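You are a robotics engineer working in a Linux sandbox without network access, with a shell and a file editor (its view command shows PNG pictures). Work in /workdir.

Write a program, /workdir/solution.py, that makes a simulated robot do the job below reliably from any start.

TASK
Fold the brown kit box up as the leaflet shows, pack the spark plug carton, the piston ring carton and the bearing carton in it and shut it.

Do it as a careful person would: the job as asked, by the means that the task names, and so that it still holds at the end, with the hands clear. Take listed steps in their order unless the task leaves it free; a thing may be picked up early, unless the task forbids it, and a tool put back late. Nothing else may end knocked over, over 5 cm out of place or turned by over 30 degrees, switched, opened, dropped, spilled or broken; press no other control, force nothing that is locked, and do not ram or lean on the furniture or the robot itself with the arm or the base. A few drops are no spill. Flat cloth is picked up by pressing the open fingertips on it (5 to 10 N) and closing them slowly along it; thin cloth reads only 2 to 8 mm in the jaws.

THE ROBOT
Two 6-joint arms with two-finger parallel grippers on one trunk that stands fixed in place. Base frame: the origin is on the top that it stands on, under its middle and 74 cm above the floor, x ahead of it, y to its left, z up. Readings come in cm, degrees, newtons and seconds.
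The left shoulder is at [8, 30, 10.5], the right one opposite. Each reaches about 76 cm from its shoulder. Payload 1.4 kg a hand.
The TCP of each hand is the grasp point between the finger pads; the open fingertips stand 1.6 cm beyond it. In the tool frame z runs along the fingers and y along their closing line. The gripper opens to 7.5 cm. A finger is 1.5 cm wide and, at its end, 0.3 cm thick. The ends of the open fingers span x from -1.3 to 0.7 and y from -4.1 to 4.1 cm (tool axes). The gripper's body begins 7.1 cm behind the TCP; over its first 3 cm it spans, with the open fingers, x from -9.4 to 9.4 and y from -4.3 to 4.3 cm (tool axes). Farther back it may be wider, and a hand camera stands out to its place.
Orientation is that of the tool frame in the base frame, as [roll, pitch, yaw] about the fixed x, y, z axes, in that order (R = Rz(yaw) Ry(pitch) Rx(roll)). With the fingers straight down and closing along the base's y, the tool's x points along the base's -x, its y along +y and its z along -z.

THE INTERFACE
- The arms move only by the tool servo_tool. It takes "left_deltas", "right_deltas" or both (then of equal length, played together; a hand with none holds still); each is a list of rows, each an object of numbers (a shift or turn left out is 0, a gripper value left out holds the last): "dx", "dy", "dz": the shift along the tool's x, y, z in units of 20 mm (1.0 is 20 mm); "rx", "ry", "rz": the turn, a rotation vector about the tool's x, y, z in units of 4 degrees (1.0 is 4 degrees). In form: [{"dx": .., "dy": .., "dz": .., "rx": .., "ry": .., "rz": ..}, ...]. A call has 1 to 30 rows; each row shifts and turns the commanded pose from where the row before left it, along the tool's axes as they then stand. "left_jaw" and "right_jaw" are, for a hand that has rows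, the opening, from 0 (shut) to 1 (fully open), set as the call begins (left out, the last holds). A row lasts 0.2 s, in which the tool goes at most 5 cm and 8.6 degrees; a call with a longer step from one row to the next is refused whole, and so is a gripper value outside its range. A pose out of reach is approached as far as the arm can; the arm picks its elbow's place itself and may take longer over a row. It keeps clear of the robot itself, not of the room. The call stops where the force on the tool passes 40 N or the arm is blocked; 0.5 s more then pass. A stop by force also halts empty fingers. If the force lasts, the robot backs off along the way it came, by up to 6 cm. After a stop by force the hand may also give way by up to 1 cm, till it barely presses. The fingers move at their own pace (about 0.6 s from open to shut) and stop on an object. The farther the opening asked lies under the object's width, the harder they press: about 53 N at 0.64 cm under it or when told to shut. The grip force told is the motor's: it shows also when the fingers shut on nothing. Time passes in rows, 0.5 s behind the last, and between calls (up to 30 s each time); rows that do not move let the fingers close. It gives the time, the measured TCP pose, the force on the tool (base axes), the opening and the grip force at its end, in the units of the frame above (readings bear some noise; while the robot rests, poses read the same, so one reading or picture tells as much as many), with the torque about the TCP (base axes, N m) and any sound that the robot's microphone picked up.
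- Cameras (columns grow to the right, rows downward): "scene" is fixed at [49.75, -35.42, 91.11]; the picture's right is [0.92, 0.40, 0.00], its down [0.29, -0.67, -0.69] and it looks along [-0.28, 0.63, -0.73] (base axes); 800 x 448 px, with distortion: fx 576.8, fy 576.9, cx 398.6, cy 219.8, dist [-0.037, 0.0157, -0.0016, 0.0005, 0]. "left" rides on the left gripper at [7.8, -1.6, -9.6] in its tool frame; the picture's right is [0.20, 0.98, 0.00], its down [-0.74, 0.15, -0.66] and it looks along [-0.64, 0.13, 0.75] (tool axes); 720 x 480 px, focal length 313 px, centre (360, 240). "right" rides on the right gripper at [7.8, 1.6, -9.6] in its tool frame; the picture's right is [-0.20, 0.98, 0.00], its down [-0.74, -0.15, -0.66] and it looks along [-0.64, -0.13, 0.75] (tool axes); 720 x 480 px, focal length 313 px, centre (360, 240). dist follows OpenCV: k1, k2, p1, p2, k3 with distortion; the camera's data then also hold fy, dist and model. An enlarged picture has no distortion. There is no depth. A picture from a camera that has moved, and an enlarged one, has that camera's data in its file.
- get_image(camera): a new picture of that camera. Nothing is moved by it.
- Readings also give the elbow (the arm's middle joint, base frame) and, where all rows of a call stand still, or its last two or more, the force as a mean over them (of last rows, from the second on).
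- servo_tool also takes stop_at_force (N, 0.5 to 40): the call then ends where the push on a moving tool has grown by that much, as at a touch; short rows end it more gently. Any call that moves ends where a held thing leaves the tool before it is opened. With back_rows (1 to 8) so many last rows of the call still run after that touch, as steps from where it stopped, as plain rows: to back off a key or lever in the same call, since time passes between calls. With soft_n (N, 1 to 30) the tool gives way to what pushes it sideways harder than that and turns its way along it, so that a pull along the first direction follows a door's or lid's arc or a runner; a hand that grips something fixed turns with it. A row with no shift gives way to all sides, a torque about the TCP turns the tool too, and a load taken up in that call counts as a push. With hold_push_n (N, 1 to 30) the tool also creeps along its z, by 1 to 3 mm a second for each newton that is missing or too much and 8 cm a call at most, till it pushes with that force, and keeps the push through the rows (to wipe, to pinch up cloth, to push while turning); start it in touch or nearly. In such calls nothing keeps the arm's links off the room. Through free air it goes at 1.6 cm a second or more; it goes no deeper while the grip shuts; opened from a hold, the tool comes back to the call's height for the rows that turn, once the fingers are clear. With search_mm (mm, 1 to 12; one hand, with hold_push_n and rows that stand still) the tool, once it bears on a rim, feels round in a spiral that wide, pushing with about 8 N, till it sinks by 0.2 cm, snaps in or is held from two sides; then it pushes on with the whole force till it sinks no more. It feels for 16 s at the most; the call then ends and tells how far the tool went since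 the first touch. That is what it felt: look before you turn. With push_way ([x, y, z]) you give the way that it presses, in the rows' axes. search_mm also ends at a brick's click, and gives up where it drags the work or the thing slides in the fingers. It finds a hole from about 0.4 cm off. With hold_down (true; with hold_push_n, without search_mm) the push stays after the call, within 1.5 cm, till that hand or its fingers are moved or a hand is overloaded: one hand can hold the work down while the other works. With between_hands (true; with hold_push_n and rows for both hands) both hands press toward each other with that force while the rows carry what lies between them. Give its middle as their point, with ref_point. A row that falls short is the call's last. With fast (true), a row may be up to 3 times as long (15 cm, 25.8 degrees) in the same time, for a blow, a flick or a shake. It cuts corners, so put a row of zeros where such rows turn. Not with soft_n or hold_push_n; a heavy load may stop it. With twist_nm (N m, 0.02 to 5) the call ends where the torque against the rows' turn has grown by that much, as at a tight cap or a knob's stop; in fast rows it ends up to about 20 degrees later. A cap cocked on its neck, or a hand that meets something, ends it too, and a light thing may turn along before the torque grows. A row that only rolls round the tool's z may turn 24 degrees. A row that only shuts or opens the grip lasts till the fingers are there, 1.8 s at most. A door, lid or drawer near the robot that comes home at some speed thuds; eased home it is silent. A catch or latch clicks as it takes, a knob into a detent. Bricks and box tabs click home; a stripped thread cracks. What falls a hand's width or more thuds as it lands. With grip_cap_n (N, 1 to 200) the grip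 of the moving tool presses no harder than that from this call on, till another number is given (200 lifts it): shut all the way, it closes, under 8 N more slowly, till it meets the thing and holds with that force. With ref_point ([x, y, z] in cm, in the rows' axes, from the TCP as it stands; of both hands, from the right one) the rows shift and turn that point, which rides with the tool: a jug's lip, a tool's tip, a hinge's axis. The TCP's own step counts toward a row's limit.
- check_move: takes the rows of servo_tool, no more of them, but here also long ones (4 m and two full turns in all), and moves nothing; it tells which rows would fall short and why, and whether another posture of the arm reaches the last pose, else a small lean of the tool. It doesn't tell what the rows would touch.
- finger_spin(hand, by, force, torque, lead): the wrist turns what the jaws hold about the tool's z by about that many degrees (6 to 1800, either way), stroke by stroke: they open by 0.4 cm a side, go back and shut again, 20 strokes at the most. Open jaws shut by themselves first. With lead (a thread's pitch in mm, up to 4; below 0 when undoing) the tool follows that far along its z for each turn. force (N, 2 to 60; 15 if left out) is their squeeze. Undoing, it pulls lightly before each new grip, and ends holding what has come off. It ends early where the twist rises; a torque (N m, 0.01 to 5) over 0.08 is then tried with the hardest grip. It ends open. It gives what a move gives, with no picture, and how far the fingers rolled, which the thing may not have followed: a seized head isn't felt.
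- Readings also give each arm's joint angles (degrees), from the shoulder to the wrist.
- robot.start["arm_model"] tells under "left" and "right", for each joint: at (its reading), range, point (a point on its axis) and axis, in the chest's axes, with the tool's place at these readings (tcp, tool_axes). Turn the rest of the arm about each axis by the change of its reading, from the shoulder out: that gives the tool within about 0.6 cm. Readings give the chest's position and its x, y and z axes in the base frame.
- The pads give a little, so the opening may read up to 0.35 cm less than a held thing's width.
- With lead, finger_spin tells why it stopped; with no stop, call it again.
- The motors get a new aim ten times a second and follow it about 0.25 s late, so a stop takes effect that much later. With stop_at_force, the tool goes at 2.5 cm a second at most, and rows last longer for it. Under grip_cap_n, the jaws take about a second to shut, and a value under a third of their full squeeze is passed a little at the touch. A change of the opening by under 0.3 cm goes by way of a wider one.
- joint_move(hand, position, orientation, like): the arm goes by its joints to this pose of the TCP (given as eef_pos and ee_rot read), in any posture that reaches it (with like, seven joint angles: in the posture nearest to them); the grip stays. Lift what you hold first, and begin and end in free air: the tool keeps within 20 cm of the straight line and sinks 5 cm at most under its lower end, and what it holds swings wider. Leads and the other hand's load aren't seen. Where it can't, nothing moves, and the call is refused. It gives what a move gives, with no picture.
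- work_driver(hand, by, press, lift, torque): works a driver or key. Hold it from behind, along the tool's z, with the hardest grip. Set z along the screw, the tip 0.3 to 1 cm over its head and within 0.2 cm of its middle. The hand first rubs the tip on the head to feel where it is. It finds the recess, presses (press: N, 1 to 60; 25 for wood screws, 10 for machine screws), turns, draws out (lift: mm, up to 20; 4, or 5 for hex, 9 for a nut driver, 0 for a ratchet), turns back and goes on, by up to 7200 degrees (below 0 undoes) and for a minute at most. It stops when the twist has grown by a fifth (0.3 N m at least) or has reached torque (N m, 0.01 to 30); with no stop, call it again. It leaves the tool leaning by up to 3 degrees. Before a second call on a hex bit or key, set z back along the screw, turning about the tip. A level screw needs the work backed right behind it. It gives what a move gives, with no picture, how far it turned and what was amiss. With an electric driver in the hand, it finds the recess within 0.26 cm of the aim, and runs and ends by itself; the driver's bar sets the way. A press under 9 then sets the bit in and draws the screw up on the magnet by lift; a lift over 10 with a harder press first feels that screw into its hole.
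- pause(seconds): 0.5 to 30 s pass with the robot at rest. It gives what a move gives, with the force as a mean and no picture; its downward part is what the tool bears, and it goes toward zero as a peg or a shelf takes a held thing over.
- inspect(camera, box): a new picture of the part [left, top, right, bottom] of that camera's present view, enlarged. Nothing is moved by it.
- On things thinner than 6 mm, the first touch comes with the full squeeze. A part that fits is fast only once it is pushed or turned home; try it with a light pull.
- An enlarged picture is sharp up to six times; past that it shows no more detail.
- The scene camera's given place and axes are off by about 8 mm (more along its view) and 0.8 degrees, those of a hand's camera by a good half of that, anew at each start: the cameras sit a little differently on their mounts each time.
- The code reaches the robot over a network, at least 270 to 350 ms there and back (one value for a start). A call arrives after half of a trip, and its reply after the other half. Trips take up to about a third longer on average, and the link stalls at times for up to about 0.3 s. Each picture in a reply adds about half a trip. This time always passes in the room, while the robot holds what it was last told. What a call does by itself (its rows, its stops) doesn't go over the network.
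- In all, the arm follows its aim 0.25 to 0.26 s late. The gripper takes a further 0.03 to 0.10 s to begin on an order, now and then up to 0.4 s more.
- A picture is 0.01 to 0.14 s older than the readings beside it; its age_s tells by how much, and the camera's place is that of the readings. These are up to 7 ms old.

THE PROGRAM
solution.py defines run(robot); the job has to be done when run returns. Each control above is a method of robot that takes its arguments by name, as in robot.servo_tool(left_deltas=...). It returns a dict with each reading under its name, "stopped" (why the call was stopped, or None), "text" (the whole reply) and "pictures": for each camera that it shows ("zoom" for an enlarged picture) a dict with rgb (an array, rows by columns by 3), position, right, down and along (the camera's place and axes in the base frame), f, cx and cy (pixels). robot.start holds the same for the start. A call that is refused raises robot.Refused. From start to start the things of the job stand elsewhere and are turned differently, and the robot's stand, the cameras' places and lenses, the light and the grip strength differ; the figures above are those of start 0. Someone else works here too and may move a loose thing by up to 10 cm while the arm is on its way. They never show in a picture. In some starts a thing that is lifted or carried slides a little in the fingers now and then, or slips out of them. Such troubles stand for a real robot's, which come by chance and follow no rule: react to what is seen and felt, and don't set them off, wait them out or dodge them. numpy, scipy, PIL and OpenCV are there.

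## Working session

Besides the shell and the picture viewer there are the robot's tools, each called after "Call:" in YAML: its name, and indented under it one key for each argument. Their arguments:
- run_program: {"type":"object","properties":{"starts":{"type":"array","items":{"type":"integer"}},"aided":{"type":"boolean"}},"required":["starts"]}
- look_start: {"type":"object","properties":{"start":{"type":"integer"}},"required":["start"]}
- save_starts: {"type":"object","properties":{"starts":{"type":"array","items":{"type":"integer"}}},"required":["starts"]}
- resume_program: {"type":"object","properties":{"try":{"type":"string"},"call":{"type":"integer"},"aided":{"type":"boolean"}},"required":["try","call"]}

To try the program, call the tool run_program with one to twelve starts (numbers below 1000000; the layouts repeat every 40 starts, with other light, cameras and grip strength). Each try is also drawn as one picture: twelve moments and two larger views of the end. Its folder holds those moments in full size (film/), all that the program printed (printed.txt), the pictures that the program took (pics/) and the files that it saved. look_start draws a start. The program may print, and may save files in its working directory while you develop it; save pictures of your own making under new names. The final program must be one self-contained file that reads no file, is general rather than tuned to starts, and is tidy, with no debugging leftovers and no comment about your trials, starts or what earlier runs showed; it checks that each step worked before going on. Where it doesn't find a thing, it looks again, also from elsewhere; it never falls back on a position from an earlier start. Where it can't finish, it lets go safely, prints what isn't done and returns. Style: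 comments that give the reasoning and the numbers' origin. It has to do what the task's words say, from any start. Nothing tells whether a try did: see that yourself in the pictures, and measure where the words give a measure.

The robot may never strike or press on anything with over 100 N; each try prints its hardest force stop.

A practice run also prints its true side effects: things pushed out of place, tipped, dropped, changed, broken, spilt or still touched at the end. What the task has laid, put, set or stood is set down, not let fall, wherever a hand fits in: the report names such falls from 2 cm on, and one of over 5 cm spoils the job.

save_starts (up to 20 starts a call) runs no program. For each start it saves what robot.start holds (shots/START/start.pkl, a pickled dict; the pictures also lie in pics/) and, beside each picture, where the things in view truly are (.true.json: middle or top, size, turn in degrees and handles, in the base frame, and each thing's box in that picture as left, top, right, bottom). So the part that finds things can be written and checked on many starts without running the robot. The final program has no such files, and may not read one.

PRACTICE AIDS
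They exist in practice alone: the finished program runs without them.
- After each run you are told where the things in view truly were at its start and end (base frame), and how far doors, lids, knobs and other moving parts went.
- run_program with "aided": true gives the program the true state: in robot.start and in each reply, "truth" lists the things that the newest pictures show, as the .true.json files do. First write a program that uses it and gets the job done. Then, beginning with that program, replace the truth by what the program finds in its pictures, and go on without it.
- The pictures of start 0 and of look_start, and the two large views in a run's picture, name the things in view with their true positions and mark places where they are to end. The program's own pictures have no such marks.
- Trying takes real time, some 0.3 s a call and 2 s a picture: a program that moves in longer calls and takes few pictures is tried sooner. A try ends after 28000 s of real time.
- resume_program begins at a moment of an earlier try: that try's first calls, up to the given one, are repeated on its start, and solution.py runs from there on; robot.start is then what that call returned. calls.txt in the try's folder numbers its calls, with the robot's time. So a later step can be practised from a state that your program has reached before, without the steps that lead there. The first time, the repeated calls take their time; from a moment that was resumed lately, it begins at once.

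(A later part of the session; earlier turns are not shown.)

```bash
cd /workdir; cp -r src old/src13; cat src/e_fold.py
```

```text
# ---------------------------------------------------------------- hand movements at the box

DOWN = np.diag([-1.0, 1, -1])
Aim = namedtuple("Aim", "pose force point")
Step = namedtuple("Step", "hand aims jaw grip step still exact", defaults=(None, None, 2.0, 0, False))


class Hold:
    """A hand in a frame: fingers down, closing along its x, the camera toward one end of its y (flip),
    tipped toward -y by tilt. A lean is toward +x."""

    def __init__(self, frame, flip, tilt=0):
        self.frame, self.flip, self.tilt = frame, flip, tilt

    def at(self, x, y, z, lean=0, finger=0, push=(0, 0, 0)):
        """Puts the point of the tips' line that lies finger cm from its middle at (x, y, z)."""
        axes = rot(Y, lean) @ rot(X, self.tilt) @ rot(Z, -90 * self.flip) @ DOWN
        # The tips are 1.2 cm wide, and a tipped hand leads with a corner.
        point = vec(-0.6 * self.flip * np.sign(self.tilt), finger * self.flip, TIP)
        return Aim(self.frame @ pose(axes, vec(x, y, z) - axes @ point), self.frame[:3, :3] @ push, point)

    def along(self, angle, radius, y=0, **rest):
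        """The fingers along a panel that is folded by angle, their tips radius from its crease."""
        return self.at(radius * cos(angle), y, radius * sin(angle), 90 - angle, **rest)


def postures(aims, frames, hand):
    """Joint aims (frames, aims, 6) for aims that are given in each of these frames."""
    poses, forces, points = map(np.array, zip(*aims))
    frames = np.array(frames)
    q = joints(frames[:, None] @ poses, hand)
    loaded = forces.any(1)
    if loaded.any():
        forces = np.einsum("fij,aj->fai", frames[:, :3, :3], forces[loaded])
        q[:, loaded] += give(q[:, loaded].reshape(-1, 6), hand, forces.reshape(-1, 3),
                             np.tile(points[loaded], (len(frames), 1))).reshape(len(frames), -1, 6)
    return q


def script_room(script, frames, card=np.zeros((0, 3))):
    """The least room that the arms have in a list of steps, for each frame it could be played in.
    A hand that pushes is checked both where it is and where it is aimed."""
    frames, room = np.array(frames), np.full(len(frames), 9.0)
    held = {hand: np.tile(joints(parked(hand), hand), (2, len(frames), 1)) for hand in HANDS}
    for hand, aims, *_ in script:
        aims = aims[:-1:3] + aims[-1:]
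        for loaded in (0, 1):
            fit = room > 0
            if not aims or not fit.any():
                continue
            q = postures([aim._replace(force=aim.force * loaded) for aim in aims], frames[fit], hand)
            held[hand][loaded, fit], q = q[:, -1], q.reshape(-1, 6)
            other = held[OTHER[hand]][loaded, fit].repeat(len(aims), 0)
            gaps = np.minimum(own_room(q, hand, loaded), arms_gap({hand: q, OTHER[hand]: other}))
            if loaded:
                # The robot takes itself for blocked when it trails its aim by 15 cm.
                places = frames[fit, None, :3] @ vec(*(aim.pose[:, 3:] for aim in aims))
                gaps = np.minimum(gaps, 15 - np.linalg.norm(link_frames(q, hand)[:, 6, :, 3] - places.reshape(-1, 3), axis=1))
            else:
                # Card gives way, and the balls are some 5 mm too large: a touch counts as just enough room.
                points = (card @ frames[fit, :3, :3].transpose(0, 2, 1) + frames[fit, None, :3, 3]).repeat(len(aims), 0)
                gaps = np.minimum(gaps, 1.8 + 1.5 * wrist_gap(q, hand, points))
            room[fit] = np.minimum(room[fit], gaps.reshape(fit.sum(), -1).min(1))
    return room


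def moved(aim, by, force=None):
    return Aim(by @ aim.pose, by[:3, :3] @ aim.force if force is None else force, aim.point)


def chain(*parts):
    """Where a run of panels ends in a crease's frame; each is given by its length and its angle to the bench."""
    return sum(length * vec(cos(angle), 0, sin(angle)) for length, angle in parts)


def pinch_up(box, hand, flip, tilt, y, name):
    """Lifts a flat panel to about 22 degrees. One fingertip pins the card 1.5 cm inside the crease, the other
    comes along the bench to the panel's cut edge and takes it up as the hand tips inward about the first.
    The jaws shut gently at first, since a hard pressed tip that slides fast on the bench jolts the arm."""
    hold, x, press = Hold(box.crease(name), flip, tilt), -1.5, 28
    width = WIDTHS[name] * cos(box.angles[name]) - x - 0.2

    def pressed(opening, force, outer_share):
        aim = hold.at(x, y, 0.05, 3, -opening / 2, -force * Z)
        return aim._replace(point=vec(0, (outer_share - 0.5) * opening * flip, TIP))

    return [Step(hand, [hold.at(x, y, 3.5, 3, -OPEN / 2)], jaw=OPEN),
            Step(hand, [hold.at(x, y, 0.2, 3, -OPEN / 2), pressed(OPEN, 18, 0.35)], step=1, still=1),
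            Step(hand, [pressed(width, 18, 0.35)], jaw=0, grip=7, still=8),
            Step(hand, [pressed(width, press, 0.3)], step=1),
            Step(hand, [], jaw=0, grip=15, still=2),
            Step(hand, [hold.at(x, y, 0.05, -lean, -width / 2, -press * Z) for lean in range(0, 41, 8)], step=1),
            Step(hand, [hold.at(x, y, 0.2, -30, -OPEN / 2)], jaw=OPEN, still=1),
            Step(hand, [hold.at(x, y, 4, -15, -OPEN / 2)])]


def scoop(box, hand, flip, tilt, y, name):
    """Takes hold of a panel that is only just lifted. The outer finger goes deep under its edge,
    clear of the bench, and wedges it up as the jaws shut."""
    hold, opening, lean = Hold(CREASES[name], flip, tilt), 3.0, 36
    edge, _, high = apply(np.linalg.inv(CREASES[name]) @ box.panels[name] @ CREASES[name], WIDTHS[name] * X)
    depth = min(2.8, high / cos(lean))
    x, z = edge - depth * sin(lean) - 0.5, high - depth * cos(lean) - 0.1

    def at(x, z):
        return hold.at(x, y, max(z, 0.4), lean, opening / 2)

    return [Step(hand, [at(edge + 1.2, max(4, high + 1))], jaw=opening),
            Step(hand, [at(edge + 1.2, z)], step=1.5, exact=True),
            Step(hand, [at(x, z)], step=0.6),
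            Step(hand, [hold.at(x - 0.5, y, z + 0.5, lean)], jaw=0, grip=35, step=0.4, still=3)]


def grip_wall(box, hand, flip, tilt, y, name):
    hold, angle = Hold(box.crease(name), flip, tilt), box.angles[name]
    return [Step(hand, [hold.along(angle, WIDTHS[name] + 2.5, y)], jaw=3.5),
            Step(hand, [hold.along(angle + 3, 2.3, y)]),
            Step(hand, [], jaw=0, grip=45, still=3)]


def crease_over(box, hand, flip, tilt, y, name, top):
    hold, angle, width = Hold(box.crease(name), flip, tilt), box.angles[name], WIDTHS[name]
    taking, rest = (scoop if angle < 45 else grip_wall)(box, hand, flip, tilt, y, name), 0.68 * top - 17
    return taking + [
        Step(hand, [hold.along(a, 2.3, y, push=vec(1, 0, min(0, 80 - a) / 12))
                    for a in np.linspace(max(54, angle), top, 10)], still=24),
        Step(hand, [hold.along(a, 2.5, y) for a in np.linspace(top, rest + 20, 5)]),
        Step(hand, [hold.along(rest + 8, 3, y)], jaw=4, still=1),
        Step(hand, [hold.along(rest + 2, width + 2.5, y)])]


def set_wall(box, hand, flip, tilt, y, name, angle):
    hold = Hold(box.crease(name), flip, tilt)
    return grip_wall(box, hand, flip, tilt, y, name) + [
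        Step(hand, [hold.along(angle, 2.3, y, push=-3 * Z)], still=2),
        Step(hand, [hold.along(angle, 2.3, y)], jaw=3.5, still=1),
        Step(hand, [hold.along(angle, 8, y)])]


def pin(hand, y, flip, heading, lean, level=0):
    """Three steps: over a point of the box's middle line, down on it with 21 N, and up again. The hand leans
    toward a heading, away from the other. Its fingers widen to one side, so their tips stand to the other."""
    hold = Hold(planar(0, y, heading), flip)
    over, touch, press = (hold.at(0, 1.6 * flip, level + z, lean, push=-force * Z) for z, force in ((8, 0), (0.6, 0), (0.3, 21)))
    return [Step(hand, [over], jaw=0.5, step=3), Step(hand, [touch, press], step=1.5), Step(hand, [touch, over], step=3)]


def wipe_ear(box, hand, flip, lean, name, top):
    s, e = np.sign(PANELS[name][1])
    side = box.angles[PANELS[name][0]]
    hold, radius, opening = Hold(np.eye(4), e, -42 * e), 4.2, 4.5

    def at(angle, z=0, force=0):
        x = HALF_WIDTH - radius * sin(angle) + (0.3 + 3 * cos(side)) * max(cos(angle), 0)
        z += np.interp(angle, (-5, 50, 110), (1.1, 1.9, 1.4)) + radius * cos(side) * max(sin(angle), 0)
        return hold.at(s * x, e * (HALF_DEPTH + radius * cos(angle)), z, s * np.interp(angle, (50, 100), (8, 0)),
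                       s * opening / 2, force * vec(-s * cos(angle), -e * sin(angle), 0))

    start = min(box.angles[name], 60) - 24
    *down, up = pin(OTHER[hand], 14 if e < 0 else -9.5, flip, -90 * e, lean)
    return down + [
        Step(hand, [at(start, 6.5)], jaw=opening),
        Step(hand, [at(start)], exact=True),
        Step(hand, [at(a, force=1 + a / 80) for a in np.linspace(start + 20, top, 10)], step=1.5, still=16),
        Step(hand, [at(110), at(80), at(65), at(65, 6)]), up]


def lead_front(box, hand, flip, tilt):
    """Takes the inner wall and leads the front wall up by it, to 75 degrees; it then rests at about 45."""
    hold = Hold(CREASES["front wall"], flip, tilt)
    *down, up = pin(OTHER[hand], 4, -flip, 90, 42)

    def at(wall, curl, force=0, along=2.9):
        place = chain((WALL, wall), (WIDTHS["wall top"], wall + curl / 4), (along, wall + curl))
        return hold.at(*place, 90 - wall - curl, push=force * vec(-1, 0, -0.3))

    return down + scoop(box, hand, flip, tilt, 0, "inner wall") + [
        Step(hand, [at(*angles, 5) for angles in np.linspace((5, 50), (75, 25), 7)], still=12),
        Step(hand, [at(56, 25, 3), at(40, 25)]),
        Step(hand, [], jaw=3.5, still=1),
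        Step(hand, [at(42, 25, along=7.5)]), up]


def crease_top(box, hand, flip, tilt, y):
    """The wall top is too narrow to fold by itself, so the jaws clamp it together with the inner wall, their tips
    at its crease. They turn to 138 degrees, pressing the front wall down; the crease then rests at about 60."""
    hold, wall = Hold(CREASES["front wall"], flip, tilt), box.angles["front wall"]
    inner = sum(box.angles[name] for name in FRONT)
    start = max(wall + 8, inner - 17)

    def at(wall, angle, force=0, out=0):
        return hold.at(*chain((WALL + 0.05, wall), (out, inner)) + y * Y, 90 - angle, push=-force * Z)

    return [Step(hand, [at(wall, inner, out=7.5)], jaw=3.5),
            Step(hand, [at(wall, start, out=1), at(wall - 2, start)], step=1.5, exact=True),
            Step(hand, [], jaw=0, grip=200, still=3),
            Step(hand, [at(*each) for each in np.linspace((wall - 4, start + 12, 2), (8, 138, 8.6), 7)], still=18),
            Step(hand, [at(20, 136, 4), at(34, 132, 2), at(28, 98)]),
            Step(hand, [], jaw=3, still=1),
            Step(hand, [hold.at(3, y, 9.5, -10)])]


def roll_front(box, hand, flip, tilt):
    hold, push = Hold(CREASES["front wall"], flip, tilt), 9
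    *down, up = pin(OTHER[hand], 4.3, -flip, 90, 53)

    def at(lean, opening, radius=3.6, wall=90, push=push, weight=2):
        return hold.at(*chain((radius, wall), (0.2, wall - 90)), lean, opening / 2, chain((push, wall + 90), (weight, -90)))

    def before(x, z, lean=56):
        return hold.at(x, 0, z, lean, OPEN / 2)

    return down + [
        Step(hand, [before(9, 9, 20), before(11, 5)], jaw=OPEN),
        Step(hand, [before(8, 1.5), before(5, 0.6), before(3.4, 0.6)]),
        Step(hand, [at(56, OPEN, wall=wall, push=push * wall / 90) for wall in range(30, 91, 15)], step=1.5),
        Step(hand, [at(38, 5)], jaw=5, grip=40, step=1),
        Step(hand, [at(20, 3.4)], jaw=3.4, step=1),
        Step(hand, [at(5, 3.4, 3.1, weight=3), at(0, 3.4, 1.2, weight=6)], step=1),
        Step(hand, [at(0, 1, 1.2, push=push / 2, weight=0)], jaw=0, grip=200, step=1, still=3),
        Step(hand, [at(0, 1, 0.5, push=push / 2, weight=24)], grip=9, step=0.6, still=3),
        Step(hand, [at(0, 1, 0.5, push=push / 2)], step=1),
        Step(hand, [hold.at(-0.3, 0, 1.2)], jaw=3, grip=40, still=2),
        Step(hand, [hold.at(-0.3, 0, 8.5)]), up]


def press_top(box, hand, flip, tilt, x):
    """Pushes tabs home that only stand over their slots."""
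    hold = Hold(planar(x, -6.4, 0), flip, tilt)
    return [Step(hand, [hold.at(0, 0, 7.5)], jaw=0, exact=True),
            Step(hand, [hold.at(0, 0, 5.6), hold.at(0, 0, 5.6, push=-26 * Z)], step=0.5, still=4),
            Step(hand, [hold.at(0, 0, 5.6), hold.at(0, 0, 8.5)])]


LID = WIDTHS["lid"]
LAID, RAISED = dict(zip(BACK, (16, 0, 62))), dict(zip(BACK, (90, 58)))


def behind_lid(flip, tilt, wall, lid, along=9.5, off=0.3, force=2, inward=0):
    angle = wall + lid
    return Hold(CREASES["back wall"], flip, tilt).at(
        *chain((WALL, wall), (along, angle), (off, angle - 90)), np.clip(195 - angle, 42, 62),
        push=chain((force, angle + 90), (inward, 180)))


def before_flap(y, z, force=0):
    return Hold(np.eye(4), -1, 45).at(0, y - 0.95, z - 0.74, push=force * Y)


def flap_edge(box):
    return apply(box.panels["lid flap"], (0, 29.5, 0))[1:]


def crease_back(box, hand, flip, tilt, pin_flip, lean, level):
    """Takes the flap and leads the back wall up by it, to 54 degrees, with a pull that spares the lid's own crease. The wrist
    cannot follow so far, so the flap opens a little and is folded again afterwards. The lid is left at 15 degrees:
    low enough to pack over, high enough for a finger to get under."""
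    hold, start = Hold(CREASES["back wall"], flip, tilt), [box.angles[name] for name in BACK]
    *down, up = pin(OTHER[hand], 3.6, pin_flip, -90, lean, level)

    def at(wall, lid, flap, pull=0, along=2.6):
        place = chain((WALL, wall), (LID, wall + lid), (along, wall + lid + flap))
        return hold.at(*place, 90 - wall - lid - flap, push=chain((pull, wall + 45)))

    return down + grip_wall(box, hand, flip, tilt, 0, "lid flap") + [
        Step(hand, [at(*each) for each in np.linspace((*start, 0), (54, 12, 45, 3), 7)], still=10),
        Step(hand, [at(35, 5, 70, 1), at(15, -3, 108)], still=10),
        Step(hand, [at(15, -3, 72)]),
        Step(hand, [], jaw=3.5, still=1),
        Step(hand, [at(15, 0, 62, along=7)]), up]


def raise_lid(box, hand, flip, tilt, front_tilt):
    """Shut fingertips push the lid over from behind, as near to the back wall as they can get, while the other hand
    presses on the front wall so that the box stays put. At the end that hand has let go, so a wing that misses
    the box cannot be crushed, and waits before the flap."""
    at, other, lid = partial(behind_lid, flip, tilt), OTHER[hand], box.angles["lid"]
    on_front = partial(Hold(pose(rot(Z, 90)), flip, front_tilt).at, lean=-60)
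    wall, bend = max(box.angles["back wall"], 11 - 0.7 * lid), np.clip(lid + 9, 25, 60)
    along, (y, z) = np.interp(wall + lid, (20, 60), (10.5, 5)), flap_edge(box.folded(RAISED))
    start = at(wall, lid, along, 2.4, 0)
    steps = [Step(hand, [moved(start, planar(0, 5, 0)), start], jaw=0),
             Step(hand, [at(*each) for each in np.linspace((wall, lid, along), (90, bend, min(along + 2, 9.5)), 5)]
                  + [at(91, max(bend, 42))])]
    if wall + lid < 125:
        steps = [Step(other, [on_front(-5.2, 0, 9)], jaw=0),
                 Step(other, [on_front(-5.2, 0, 6), on_front(-5.2, 0, 5.7, push=(2, 0, -14))], step=1.5, still=1),
                 *steps,
                 Step(other, [on_front(-5.2, 0, 6.2), on_front(-11, 0, 7.5)])]
    return steps + [Step(hand, [at(90, 60)], step=1, still=1), Step(other, [before_flap(y - 4, z - 1)], jaw=4)]


def lower_lid(hand, flip, tilt):
    at = partial(behind_lid, flip, tilt, force=0)
    return [Step(hand, [at(angle, 30) for angle in range(90, 14, -15)] + [at(5, 20), at(5, 20, 17)])]


def tuck_flap(box, hand):
    y, z = flap_edge(box) - (0, 1)
    return [Step(hand, [before_flap(y - 4, z), before_flap(y - 1.2, z)], exact=True),
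            Step(hand, [before_flap(y, z), before_flap(y / 2 - 2.4, z / 4 + 5.25, 2.5), before_flap(-4.6, 7, 4.5)], step=1)]


def press_lid(box, hand, flip, tilt):
    at = partial(behind_lid, flip, tilt)
    return [Step(hand, [at(90, 75, off=3, force=0)], jaw=0),
            Step(hand, [at(90, 92, force=8, inward=1.5)], step=1, still=14),
            Step(hand, [at(90, 90, off=1, force=0), at(90, 90, off=8, force=0)])]


def close_lid(box, hand, flip, tilt):
    """The other hand bends the flap in and keeps it so till its edge is down behind the front wall."""
    return tuck_flap(box, OTHER[hand]) + [
        Step(hand, [behind_lid(flip, tilt, 87, 85, force=7, inward=2.5)], step=1),
        Step(OTHER[hand], [before_flap(-9, 7.5)])] + press_lid(box, hand, flip, tilt)[1:]


def shut_lid(box, hand, flip, tilt, front_tilt):
    return raise_lid(box, hand, flip, tilt, front_tilt) + close_lid(box.folded(RAISED), hand, flip, tilt)


def slide(gripping, frames):
    """Takes hold of a thing in three steps and slides it through these frames, against 1 to 2 N of friction."""
    over, onto, grip = gripping
    hand, held = onto.hand, onto.aims[-1]
    ways = headings(np.array(frames)[:, :3] @ held.pose[:, 3])
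    return [step._replace(aims=[moved(aim, frames[0]) for aim in step.aims]) for step in gripping] + [
        Step(hand, [moved(held, frame, 1.5 * way) for frame, way in zip(frames, ways)], step=2.5, still=1),
        Step(hand, [moved(held, frames[-1], 0 * Z)], jaw=3, still=1),
        Step(hand, [moved(over.aims[0], frames[-1])])]


def slide_box(box, hand, flip, tilt, name, frames):
    return slide(grip_wall(box, hand, flip, tilt, 0, name), frames)


def slide_tray(hand, flip, tilt, spot, frames):
    """The rim stands only 6 mm over the tray's floor, so the inner fingertip rests on that as the jaws shut."""
    hold = Hold(planar(*spot), flip, tilt)
    return slide([Step(hand, [hold.at(0, 0, 4)], jaw=3.2),
                  Step(hand, [hold.at(0, 0, 0.35, push=-4 * Z)], step=1.2),
                  Step(hand, [], jaw=0, grip=200, still=3)], frames)


def headings(points):
    ways = np.gradient(points, axis=0)
    return ways / np.hypot(np.linalg.norm(ways, axis=1), 0.3)[:, None]


def drag(hand, flip, tilt, spot, frames):
    """Slides the flat blank through these frames under the open fingertips. They hold on it with a friction of
    about 1, and it on the bench with about 0.5. They stand abreast, so that the pull lifts neither."""
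    press, ways = 14, headings(frames[:, :3] @ vec(*spot, 0, 1))
    x, y, _ = np.einsum("fij,fi->j", frames[:, :3, :3], ways)
    hold = Hold(planar(*spot, atan2(y, x) + 90), flip, tilt)
    over, touch, down = (hold.at(0, 0, z, push=-force * Z) for z, force in ((4, 0), (CARD, 0), (CARD, press)))
    return [Step(hand, [moved(over, frames[0])], jaw=OPEN),
            Step(hand, [moved(aim, frames[0]) for aim in (touch, down)]),
            Step(hand, [moved(down, frame, press * (0.5 * way - Z)) for frame, way in zip(frames, ways)], step=1.5, still=2),
            Step(hand, [moved(aim, frames[-1]) for aim in (touch, over)])]


def shove(hand, flip, frames):
    """Pushes the shut box along by its front wall; two fingertips wide apart keep it from turning."""
    hold = Hold(np.eye(4), flip, 35 - 10 * flip)
    aims = [hold.at(0, -11, 8), hold.at(0, -11, 2), hold.at(0, -8.1, 2)]
    return [Step(hand, [moved(aim, frames[0]) for aim in aims], jaw=OPEN),
            Step(hand, [moved(aims[2], frame) for frame in frames] + [moved(aim, frames[-1]) for aim in aims[::-1]], step=1.5)]


def take(hand, hold, opening):
    """The fingertips go to 3 mm over the tray's floor."""
    return [Step(hand, [hold.at(0, 0, 6.5)], jaw=OPEN, exact=True),
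            Step(hand, [hold.at(0, 0, 3.2)], jaw=opening, exact=True),
            Step(hand, [hold.at(0, 0, 0.7)], step=1.2, exact=True),
            Step(hand, [], jaw=0, grip=25, still=5),
            Step(hand, [hold.at(0, 0, 7.5)], step=1.5)]


def lay(hand, hold, opening):
    """The carton is eased down till the soft arm leans on it a little; only then do the jaws open."""
    return [Step(hand, [hold.at(0, 0, 7.5), hold.at(0, 0, 3.4)], exact=True),
            Step(hand, [hold.at(0, 0, 0.35)], step=0.8, still=1),
            Step(hand, [], jaw=opening, still=2),
            Step(hand, [hold.at(0, 0, 7.5)], step=1.5)]
```

```bash
cd /workdir; cat src/c_rig.py src/b_box.py src/g_run.py
```

```text
# ---------------------------------------------------------------- moving


class Trouble(Exception):
    """A move that did not go as planned; the step may be tried again."""


def wrist_terms(T, hand):
    """Bearing, distance and height of the fingertips from the arm's root; the wrist's pitch, swing and roll."""
    q, tip = joints(T, hand), apply(T, TIP * Z) - arm_root(hand) * (1, 1, 0)
    return vec(-SIDE[hand] * atan2(tip[1], tip[0]), np.hypot(*tip[:2]), tip[2], 180 - q[1:4].sum(), q[4], q[5])


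def from_wrist_terms(terms, hand):
    """The pose for wrist_terms. High up the wrist cannot point down, so the fingers tip outward as needed."""
    bearing, distance, height, pitch, swing, roll = terms
    for pitch in pitch + np.arange(0, 90, 2):
        frames = link_frames(vec(0, 0, 90, 90 - pitch, swing, roll), "left")[0]
        aside = (frames[6] @ vec(0, 0, TIP, 1) - frames[5, :, 3])[1]
        heading = bearing + np.degrees(np.arcsin(np.clip(aside / distance, -1, 1)))
        axes = tool_pose(vec(heading, 0, 90, 90 - pitch, swing, roll), hand)[:3, :3]
        tip = arm_root(hand) * (1, 1, 0) + vec(distance * cos(bearing), -SIDE[hand] * distance * sin(bearing), height)
        T = pose(axes, tip - TIP * axes[:, 2])
        if joints(T, hand)[3] < JOINT_MAX[3] - 6:
            break
    return T


def parked(hand):
    return from_wrist_terms(vec(-10, 28, 15, 10, 90, 0), hand)


def row_shares(A, B, opening, step, turn):
    """The shares of the way from A to B at which its rows end. The fingertips go down to the bench
    at 2 cm a second; at 5 the bump alone can pass the 40 N that stop a move."""
    shares = np.linspace(0, 1, 41)
    start, end = (apply(T, TIP * Z)[2] - abs(T[2, 1]) * opening / 2 for T in (A, B))
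    landing = -np.diff(np.clip(start + shares * (end - start), -0.7, 1.4)) / 0.4
    plain = max(np.linalg.norm((B - A)[:3, 3]) / step, np.linalg.norm(turn_vector(A, B)) / turn, 0.1)
    rows = np.cumsum([0, *np.maximum(plain * np.diff(shares), landing)])
    return np.interp(np.linspace(0, rows[-1], int(rows[-1]) + 2)[1:], rows, shares)


def detours():
    """Bulges for a way in wrist terms, the smallest first."""
    bulges = np.random.default_rng(0).uniform((-45, -10, 0, -25, -30, -40), (20, 14, 10, 30, 30, 40), (60, 6))
    return bulges * np.linspace(0, 1, 60)[:, None] ** 0.5


class Arms:
    """Moves the hands through true poses: it allows for the arms' errors and the joints' friction."""

    def __init__(self, robot):
        self.robot, self.reply = robot, robot.start
        self.errors = {hand: np.zeros(12) for hand in HANDS}
        self.aim = {hand: self.read_joints(hand) for hand in HANDS}
        self.sent = {hand: tool_pose(self.aim[hand], hand) for hand in HANDS}
        self.lead = {hand: np.zeros(6) for hand in HANDS}
        self.shut = dict.fromkeys(HANDS, False)
        self.heard = ""
        self.safe_height = 9

    def read_joints(self, hand):
        axes = Rotation.from_euler("xyz", self.reply[hand + "_ee_rot"], degrees=True).as_matrix()
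        return joints(pose(axes, self.reply[hand + "_eef_pos"]), hand)

    def posture(self, hand):
        return joints(self.pose(hand), hand)

    def pose(self, hand):
        return true_pose(self.read_joints(hand), self.errors[hand], hand)

    def aimed(self, hand):
        return true_pose(self.aim[hand], self.errors[hand], hand)

    def opening(self, hand):
        return self.reply[hand + "_opening"]

    def height(self, hand):
        return apply(self.pose(hand), TIP * Z)[2]

    def move(self, hand, way=(), jaw=None, grip=None, step=3.0, turn=7.0, still=0):
        """Leads a hand through a list of poses, by step cm and turn degrees a row at most.
        Jaw is the opening in cm, set as the move begins."""
        way, path = [self.aimed(hand), *(way or [self.aimed(hand)])], []
        for A, B in zip(way, way[1:]):
            path += [between(A, B, share) for share in row_shares(A, B, self.opening(hand), step, turn)]
        path += path[-1:] * still
        orders = {"grip_cap_n": grip} if grip else {}
        if jaw is not None:
            # Jaws that let go open wider than what they hold, also if that is thicker than expected.
            least = self.opening(hand) + 1 if jaw and self.shut[hand] else 0
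            orders[hand + "_jaw"], self.shut[hand] = float(min(max(jaw, least) / OPEN, 1)), not jaw
        while path:
            self.reply = self.robot.servo_tool(**orders, **{hand + "_deltas": [self.row(hand, T) for T in path[:30]]})
            self.heard += self.reply["text"]
            stopped = self.reply["stopped"] or "out of reach" in self.reply["text"] and "a pose was out of reach"
            path = path[self.carry_on(stopped, OTHER[hand]) if stopped else 30:]

    def carry_on(self, stopped, resting):
        """Any stop lets both hands go slack where they are. Card that folds in the jaws can pass for a thing
        that left them; then the resting hand takes up its load again and the move goes on. Gives the rows done."""
        aim = self.aimed(resting)
        for hand in HANDS:
            self.aim[hand], self.lead[hand] = self.read_joints(hand), np.zeros(6)
            self.sent[hand] = tool_pose(self.aim[hand], hand)
        if "left the tool" not in stopped:
            raise Trouble(stopped)
        self.move(resting, [aim])
        row = re.search(r"row (\d+)", stopped)
        return int(row[1]) - 1 if row else 30

    def row(self, hand, T):
        """The next row toward T. Each joint's aim leads by its friction lag, the way it last went."""
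        q = reading_for(T, self.errors[hand], hand)
        change = np.clip(2 * (q - self.aim[hand]), -FRICTION_LAG, FRICTION_LAG)
        limit = np.maximum(FRICTION_LAG, abs(self.lead[hand]) - abs(q - self.aim[hand]) / 30)
        self.lead[hand] = np.clip(self.lead[hand] + change, -limit, limit)
        self.aim[hand], last = q, self.sent[hand]
        goal = tool_pose(np.clip(q + self.lead[hand], JOINT_MIN + 1, JOINT_MAX - 1), hand)
        shift, turn = last[:3, :3].T @ (goal - last)[:3, 3], turn_vector(last, goal)
        # A row may go 5 cm and 8.6 degrees; what is over is made up in the next.
        shift, turn = shift / max(1, np.linalg.norm(shift) / 4.9), turn / max(1, np.linalg.norm(turn) / 8.5)
        self.sent[hand] = last @ pose(rot(turn, 1), shift)
        return dict(zip(("dx", "dy", "dz", "rx", "ry", "rz"), map(float, (*shift / 2, *turn / 4))))

    def settle(self, hand):
        """Friction varies, and leaves the fingers some 3 mm off. This leads each joint on by what it lacks."""
        for attempt in range(2):
            if np.linalg.norm((self.aimed(hand) - self.pose(hand))[:3, 3]) < 0.15:
                return
            miss, lead = self.aim[hand] - self.read_joints(hand), self.lead[hand]
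            needed = np.sign(miss) * np.clip((lead + miss) * np.sign(miss), 0.7 * FRICTION_LAG, 1.5)
            self.lead[hand] = np.where(abs(miss) > 0.08, needed, lead)
            self.move(hand)

    def route(self, hand, goal):
        """A way to goal, or to over it, with the fingertips at a safe height, and its room to the robot and the other arm."""
        start, end = wrist_terms(self.aimed(hand), hand), wrist_terms(goal, hand)
        other = self.posture(OTHER[hand])
        best = (-np.inf, None)
        for bulge in detours():
            count = 3 + int(max((abs(end - start) + 3 * abs(bulge)) * (2, 3, 1, 1, 1, 1))) // 18
            way = []
            for share in np.linspace(0, 1, count):
                terms = start + share * (end - start)
                terms[2] = max(terms[2], self.safe_height)
                way.append(from_wrist_terms(terms + sin(180 * share) * bulge, hand))
            q = np.array([joints(T, hand) for T in way])
            rooms = np.minimum(own_room(q, hand), arms_gap({hand: q, OTHER[hand]: other}))
            # No way can have more room than its ends.
            room = rooms.min() + max(0, 1.5 - min(rooms[[0, -1]]))
            if room > best[0] + 0.2:
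                best = (room, way)
            if room > 1.4:
                break
        return best[1], best[0]

    def travel(self, hand, goal, jaw=None):
        way, room = self.route(hand, goal)
        if room < 0:
            raise Trouble(f"the {hand} hand has no free way")
        self.move(hand, way, jaw, step=4.5, turn=8)

    def park(self, hand):
        if abs(joints(parked(hand), hand) - self.posture(hand)).max() > 5:
            self.travel(hand, parked(hand))

    def back_off(self):
        """Opens the jaws a little and draws each low hand out along its fingers, or else straight up."""
        for hand in HANDS:
            T, opening = self.pose(hand), max(3, self.opening(hand) + 1)
            for way in (Z - 4 * T[:3, 2], 5 * Z) if self.height(hand) < self.safe_height else ():
                goal = pose(place=way) @ T
                with suppress(Trouble):
                    self.move(hand, [goal], opening, step=0.8)
                    break


# ---------------------------------------------------------------- the things

# Measured on rectified pictures of the flat blank. Its frame stands under the middle of
# the floor, with y from the front wall to the lid. The creases lie in the card's mid-plane.
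CARD = 0.3
HALF_WIDTH, HALF_DEPTH, WALL = 9.15, 6.9, 5.31


def both_halves(half):
    return half + [(-x, y) for x, y in reversed(half)]


def blank_panels():
    """name: (parent, middle of the crease, heading from the crease into the panel, outline)."""
    panels = {
        "floor": (None, (0, 0), 0, both_halves([(9.15, -6.9), (9.15, 6.9)])),
        "front wall": ("floor", (0, -6.9), -90, both_halves([(9.25, -12.21), (9.25, -6.9)])),
        "wall top": ("front wall", (0, -12.21), -90, both_halves([(8.85, -12.88), (8.85, -12.21)])),
        "inner wall": ("wall top", (0, -12.88), -90, both_halves([(8.55, -17.95), (8.82, -12.88)])),
        "back wall": ("floor", (0, 6.9), 90, both_halves([(9.15, 6.9), (9.15, 12.22)])),
        "lid": ("back wall", (0, 12.22), 90, both_halves([(8.68, 12.22), (8.68, 25.02)])),
        "lid flap": ("lid", (0, 25.02), 90, both_halves([(8.2, 25.02), (7.05, 29.5)])),
    }
    wall = vec((9.15, -6.57), (14.46, -6.57), (14.46, 6.57), (9.15, 6.57))
    ear = vec((9.4, 6.57), (14.3, 6.57), (14.3, 10.55), (13.25, 12.55), (9.4, 12.55))
    wing = vec((8.7, 12.9), (10.3, 13.7), (11.7, 15.2), (13.2, 17.8), (13.2, 22.55), (8.7, 24.3))
    for side, s in (("left", -1), ("right", 1)):
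        panels[f"{side} side"] = ("floor", (9.15 * s, 0), 90 - 90 * s, (wall * (s, 1))[::s])
        panels[f"{side} lid wing"] = ("lid", (8.68 * s, 20.2), 90 - 90 * s, (wing * (s, 1))[::s])
        for end, e in (("front", -1), ("back", 1)):
            panels[f"{side} {end} ear"] = (f"{side} side", (11.85 * s, 6.57 * e), 90 * e, (ear * (s, e))[::s * e])
    return panels


PANELS = blank_panels()
FOLDS = list(PANELS)[1:]
FRONT, BACK = ("front wall", "wall top", "inner wall"), ("back wall", "lid", "lid flap")
# A crease's frame: x into the unfolded panel, y along the crease, z to the inside of the box.
CREASES = {name: pose(rot(Z, heading), (*middle, CARD / 2)) for name, (_, middle, heading, _) in PANELS.items()}
WIDTHS = {name: max((outline - vec(*middle)) @ vec(cos(heading), sin(heading)))
          for name, (_, middle, heading, outline) in PANELS.items()}


def swung_by(names):
    """For each panel, whether it moves when one of these creases is folded."""
    swung = {None: False}
    for name, (parent, *_) in PANELS.items():
        swung[name] = name in names or swung[parent]
    return np.array([swung[name] for name in PANELS])


def within(outline, points, margin=0):
    along = np.roll(outline, -1, 0) - outline
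    outward = along[:, ::-1] * (1, -1) / np.linalg.norm(along, axis=1)[:, None]
    return (points @ outward.T < (outline * outward).sum(1) + margin).all(-1)


def edge_samples():
    """Points every 5 mm round each panel: the panel's number, the point, the way out and the crease there, or 0."""
    samples = []
    for number, (*_, outline) in enumerate(PANELS.values()):
        for start, end in zip(outline, np.roll(outline, -1, 0)):
            length = np.linalg.norm(end - start)
            outward = (end - start)[::-1] * (1, -1) / length
            for point in np.linspace(start, end, int(2 * length) + 1)[1:-1]:
                on_tab = point[1] < -17.9 and 3.1 < abs(point[0]) < 7
                crease = [max(number, other) for other, panel in enumerate(PANELS.values())
                          if within(panel[3], point + 0.05 * outward)]
                if not on_tab:
                    samples.append((number, (*point, CARD / 2, 1), (*outward, 0, 0), sum(crease)))
    return map(np.array, zip(*samples))


EDGE_PANEL, EDGE_POINT, EDGE_OUTWARD, EDGE_CREASE = edge_samples()


class Box:
    """Where the box stands (x, y, heading) and how far each crease is folded."""
    colour, level, period = "brown", CARD, 360

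    def __init__(self, place, angles=None):
        self.place = vec(*place)
        self.angles = {**dict.fromkeys(FOLDS, 0.0), **(angles or {})}
        self.frame = planar(*place)

    @cached_property
    def panels(self):
        """For each panel the pose that takes the points of the flat blank to where they are now."""
        panels = {"floor": self.frame}
        for name in FOLDS:
            fold = CREASES[name] @ pose(rot(-Y, self.angles[name])) @ np.linalg.inv(CREASES[name])
            panels[name] = panels[PANELS[name][0]] @ fold
        return panels

    def crease(self, name):
        return self.panels[PANELS[name][0]] @ CREASES[name]

    def at(self, place):
        return Box(place, self.angles)

    def folded(self, angles):
        return Box(self.place, {**self.angles, **angles})

    def pieces(self, names=PANELS):
        return [apply(self.panels[name], np.insert(PANELS[name][3], 2, CARD / 2, 1)) for name in names]

    def standing(self, but=()):
        """Points along the edges that stand off the bench, but for those that move with the named creases."""
        points = self.edge_points()[(EDGE_CREASE == 0) & ~swung_by(but)[EDGE_PANEL]]
        return points[points[:, 2] > 1.5][::4]

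    def edge_points(self, panel=EDGE_PANEL, points=EDGE_POINT):
        return np.einsum("nij,nj->ni", vec(*self.panels.values())[panel, :3], points)


class Block:
    """The tray or a carton; foot is the height that it lies at."""
    period = 90  # the turn after which it looks much the same

    def __init__(self, colour, size, place=(26, 0, 0), foot=0.3):
        self.colour, self.size, self.place, self.foot = colour, vec(*size), vec(*place), foot
        self.frame, self.level = planar(*place), foot + size[2] / 2

    def at(self, place):
        return Block(self.colour, self.size, place, self.foot)

    def pieces(self, count=2):
        steps = np.linspace(-0.5, 0.5, count)
        return [apply(self.frame, choices(steps, steps, (0, 1)) * self.size + self.foot * Z)]

    def distance(self, points):
        return (abs(apply(np.linalg.inv(self.frame), points)) - self.size / 2)[..., :2].max(-1)


TRAY = Block("black", (13, 25, 1), foot=0)
CARTONS = {"spark plug carton": Block("yellow", (8.6, 2.2, 2.2)),
           "piston ring carton": Block("blue", (5.6, 5.6, 1.7)),
           "bearing carton": Block("green", (4.4, 3.4, 2))}


def run(robot):
    arms = Arms(robot)
    steps = Job(arms, Eyes(arms)).steps()
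    try:
        while steps:
            steps[0][1]()
            del steps[0]
    except (Trouble, robot.Refused) as trouble:
        print(f"Stopped: {trouble}. Not done: {'; '.join(name for name, _ in steps)}.")
        arms.back_off()
    for hand in HANDS:
        with suppress(Trouble, robot.Refused):
            arms.park(hand)
```

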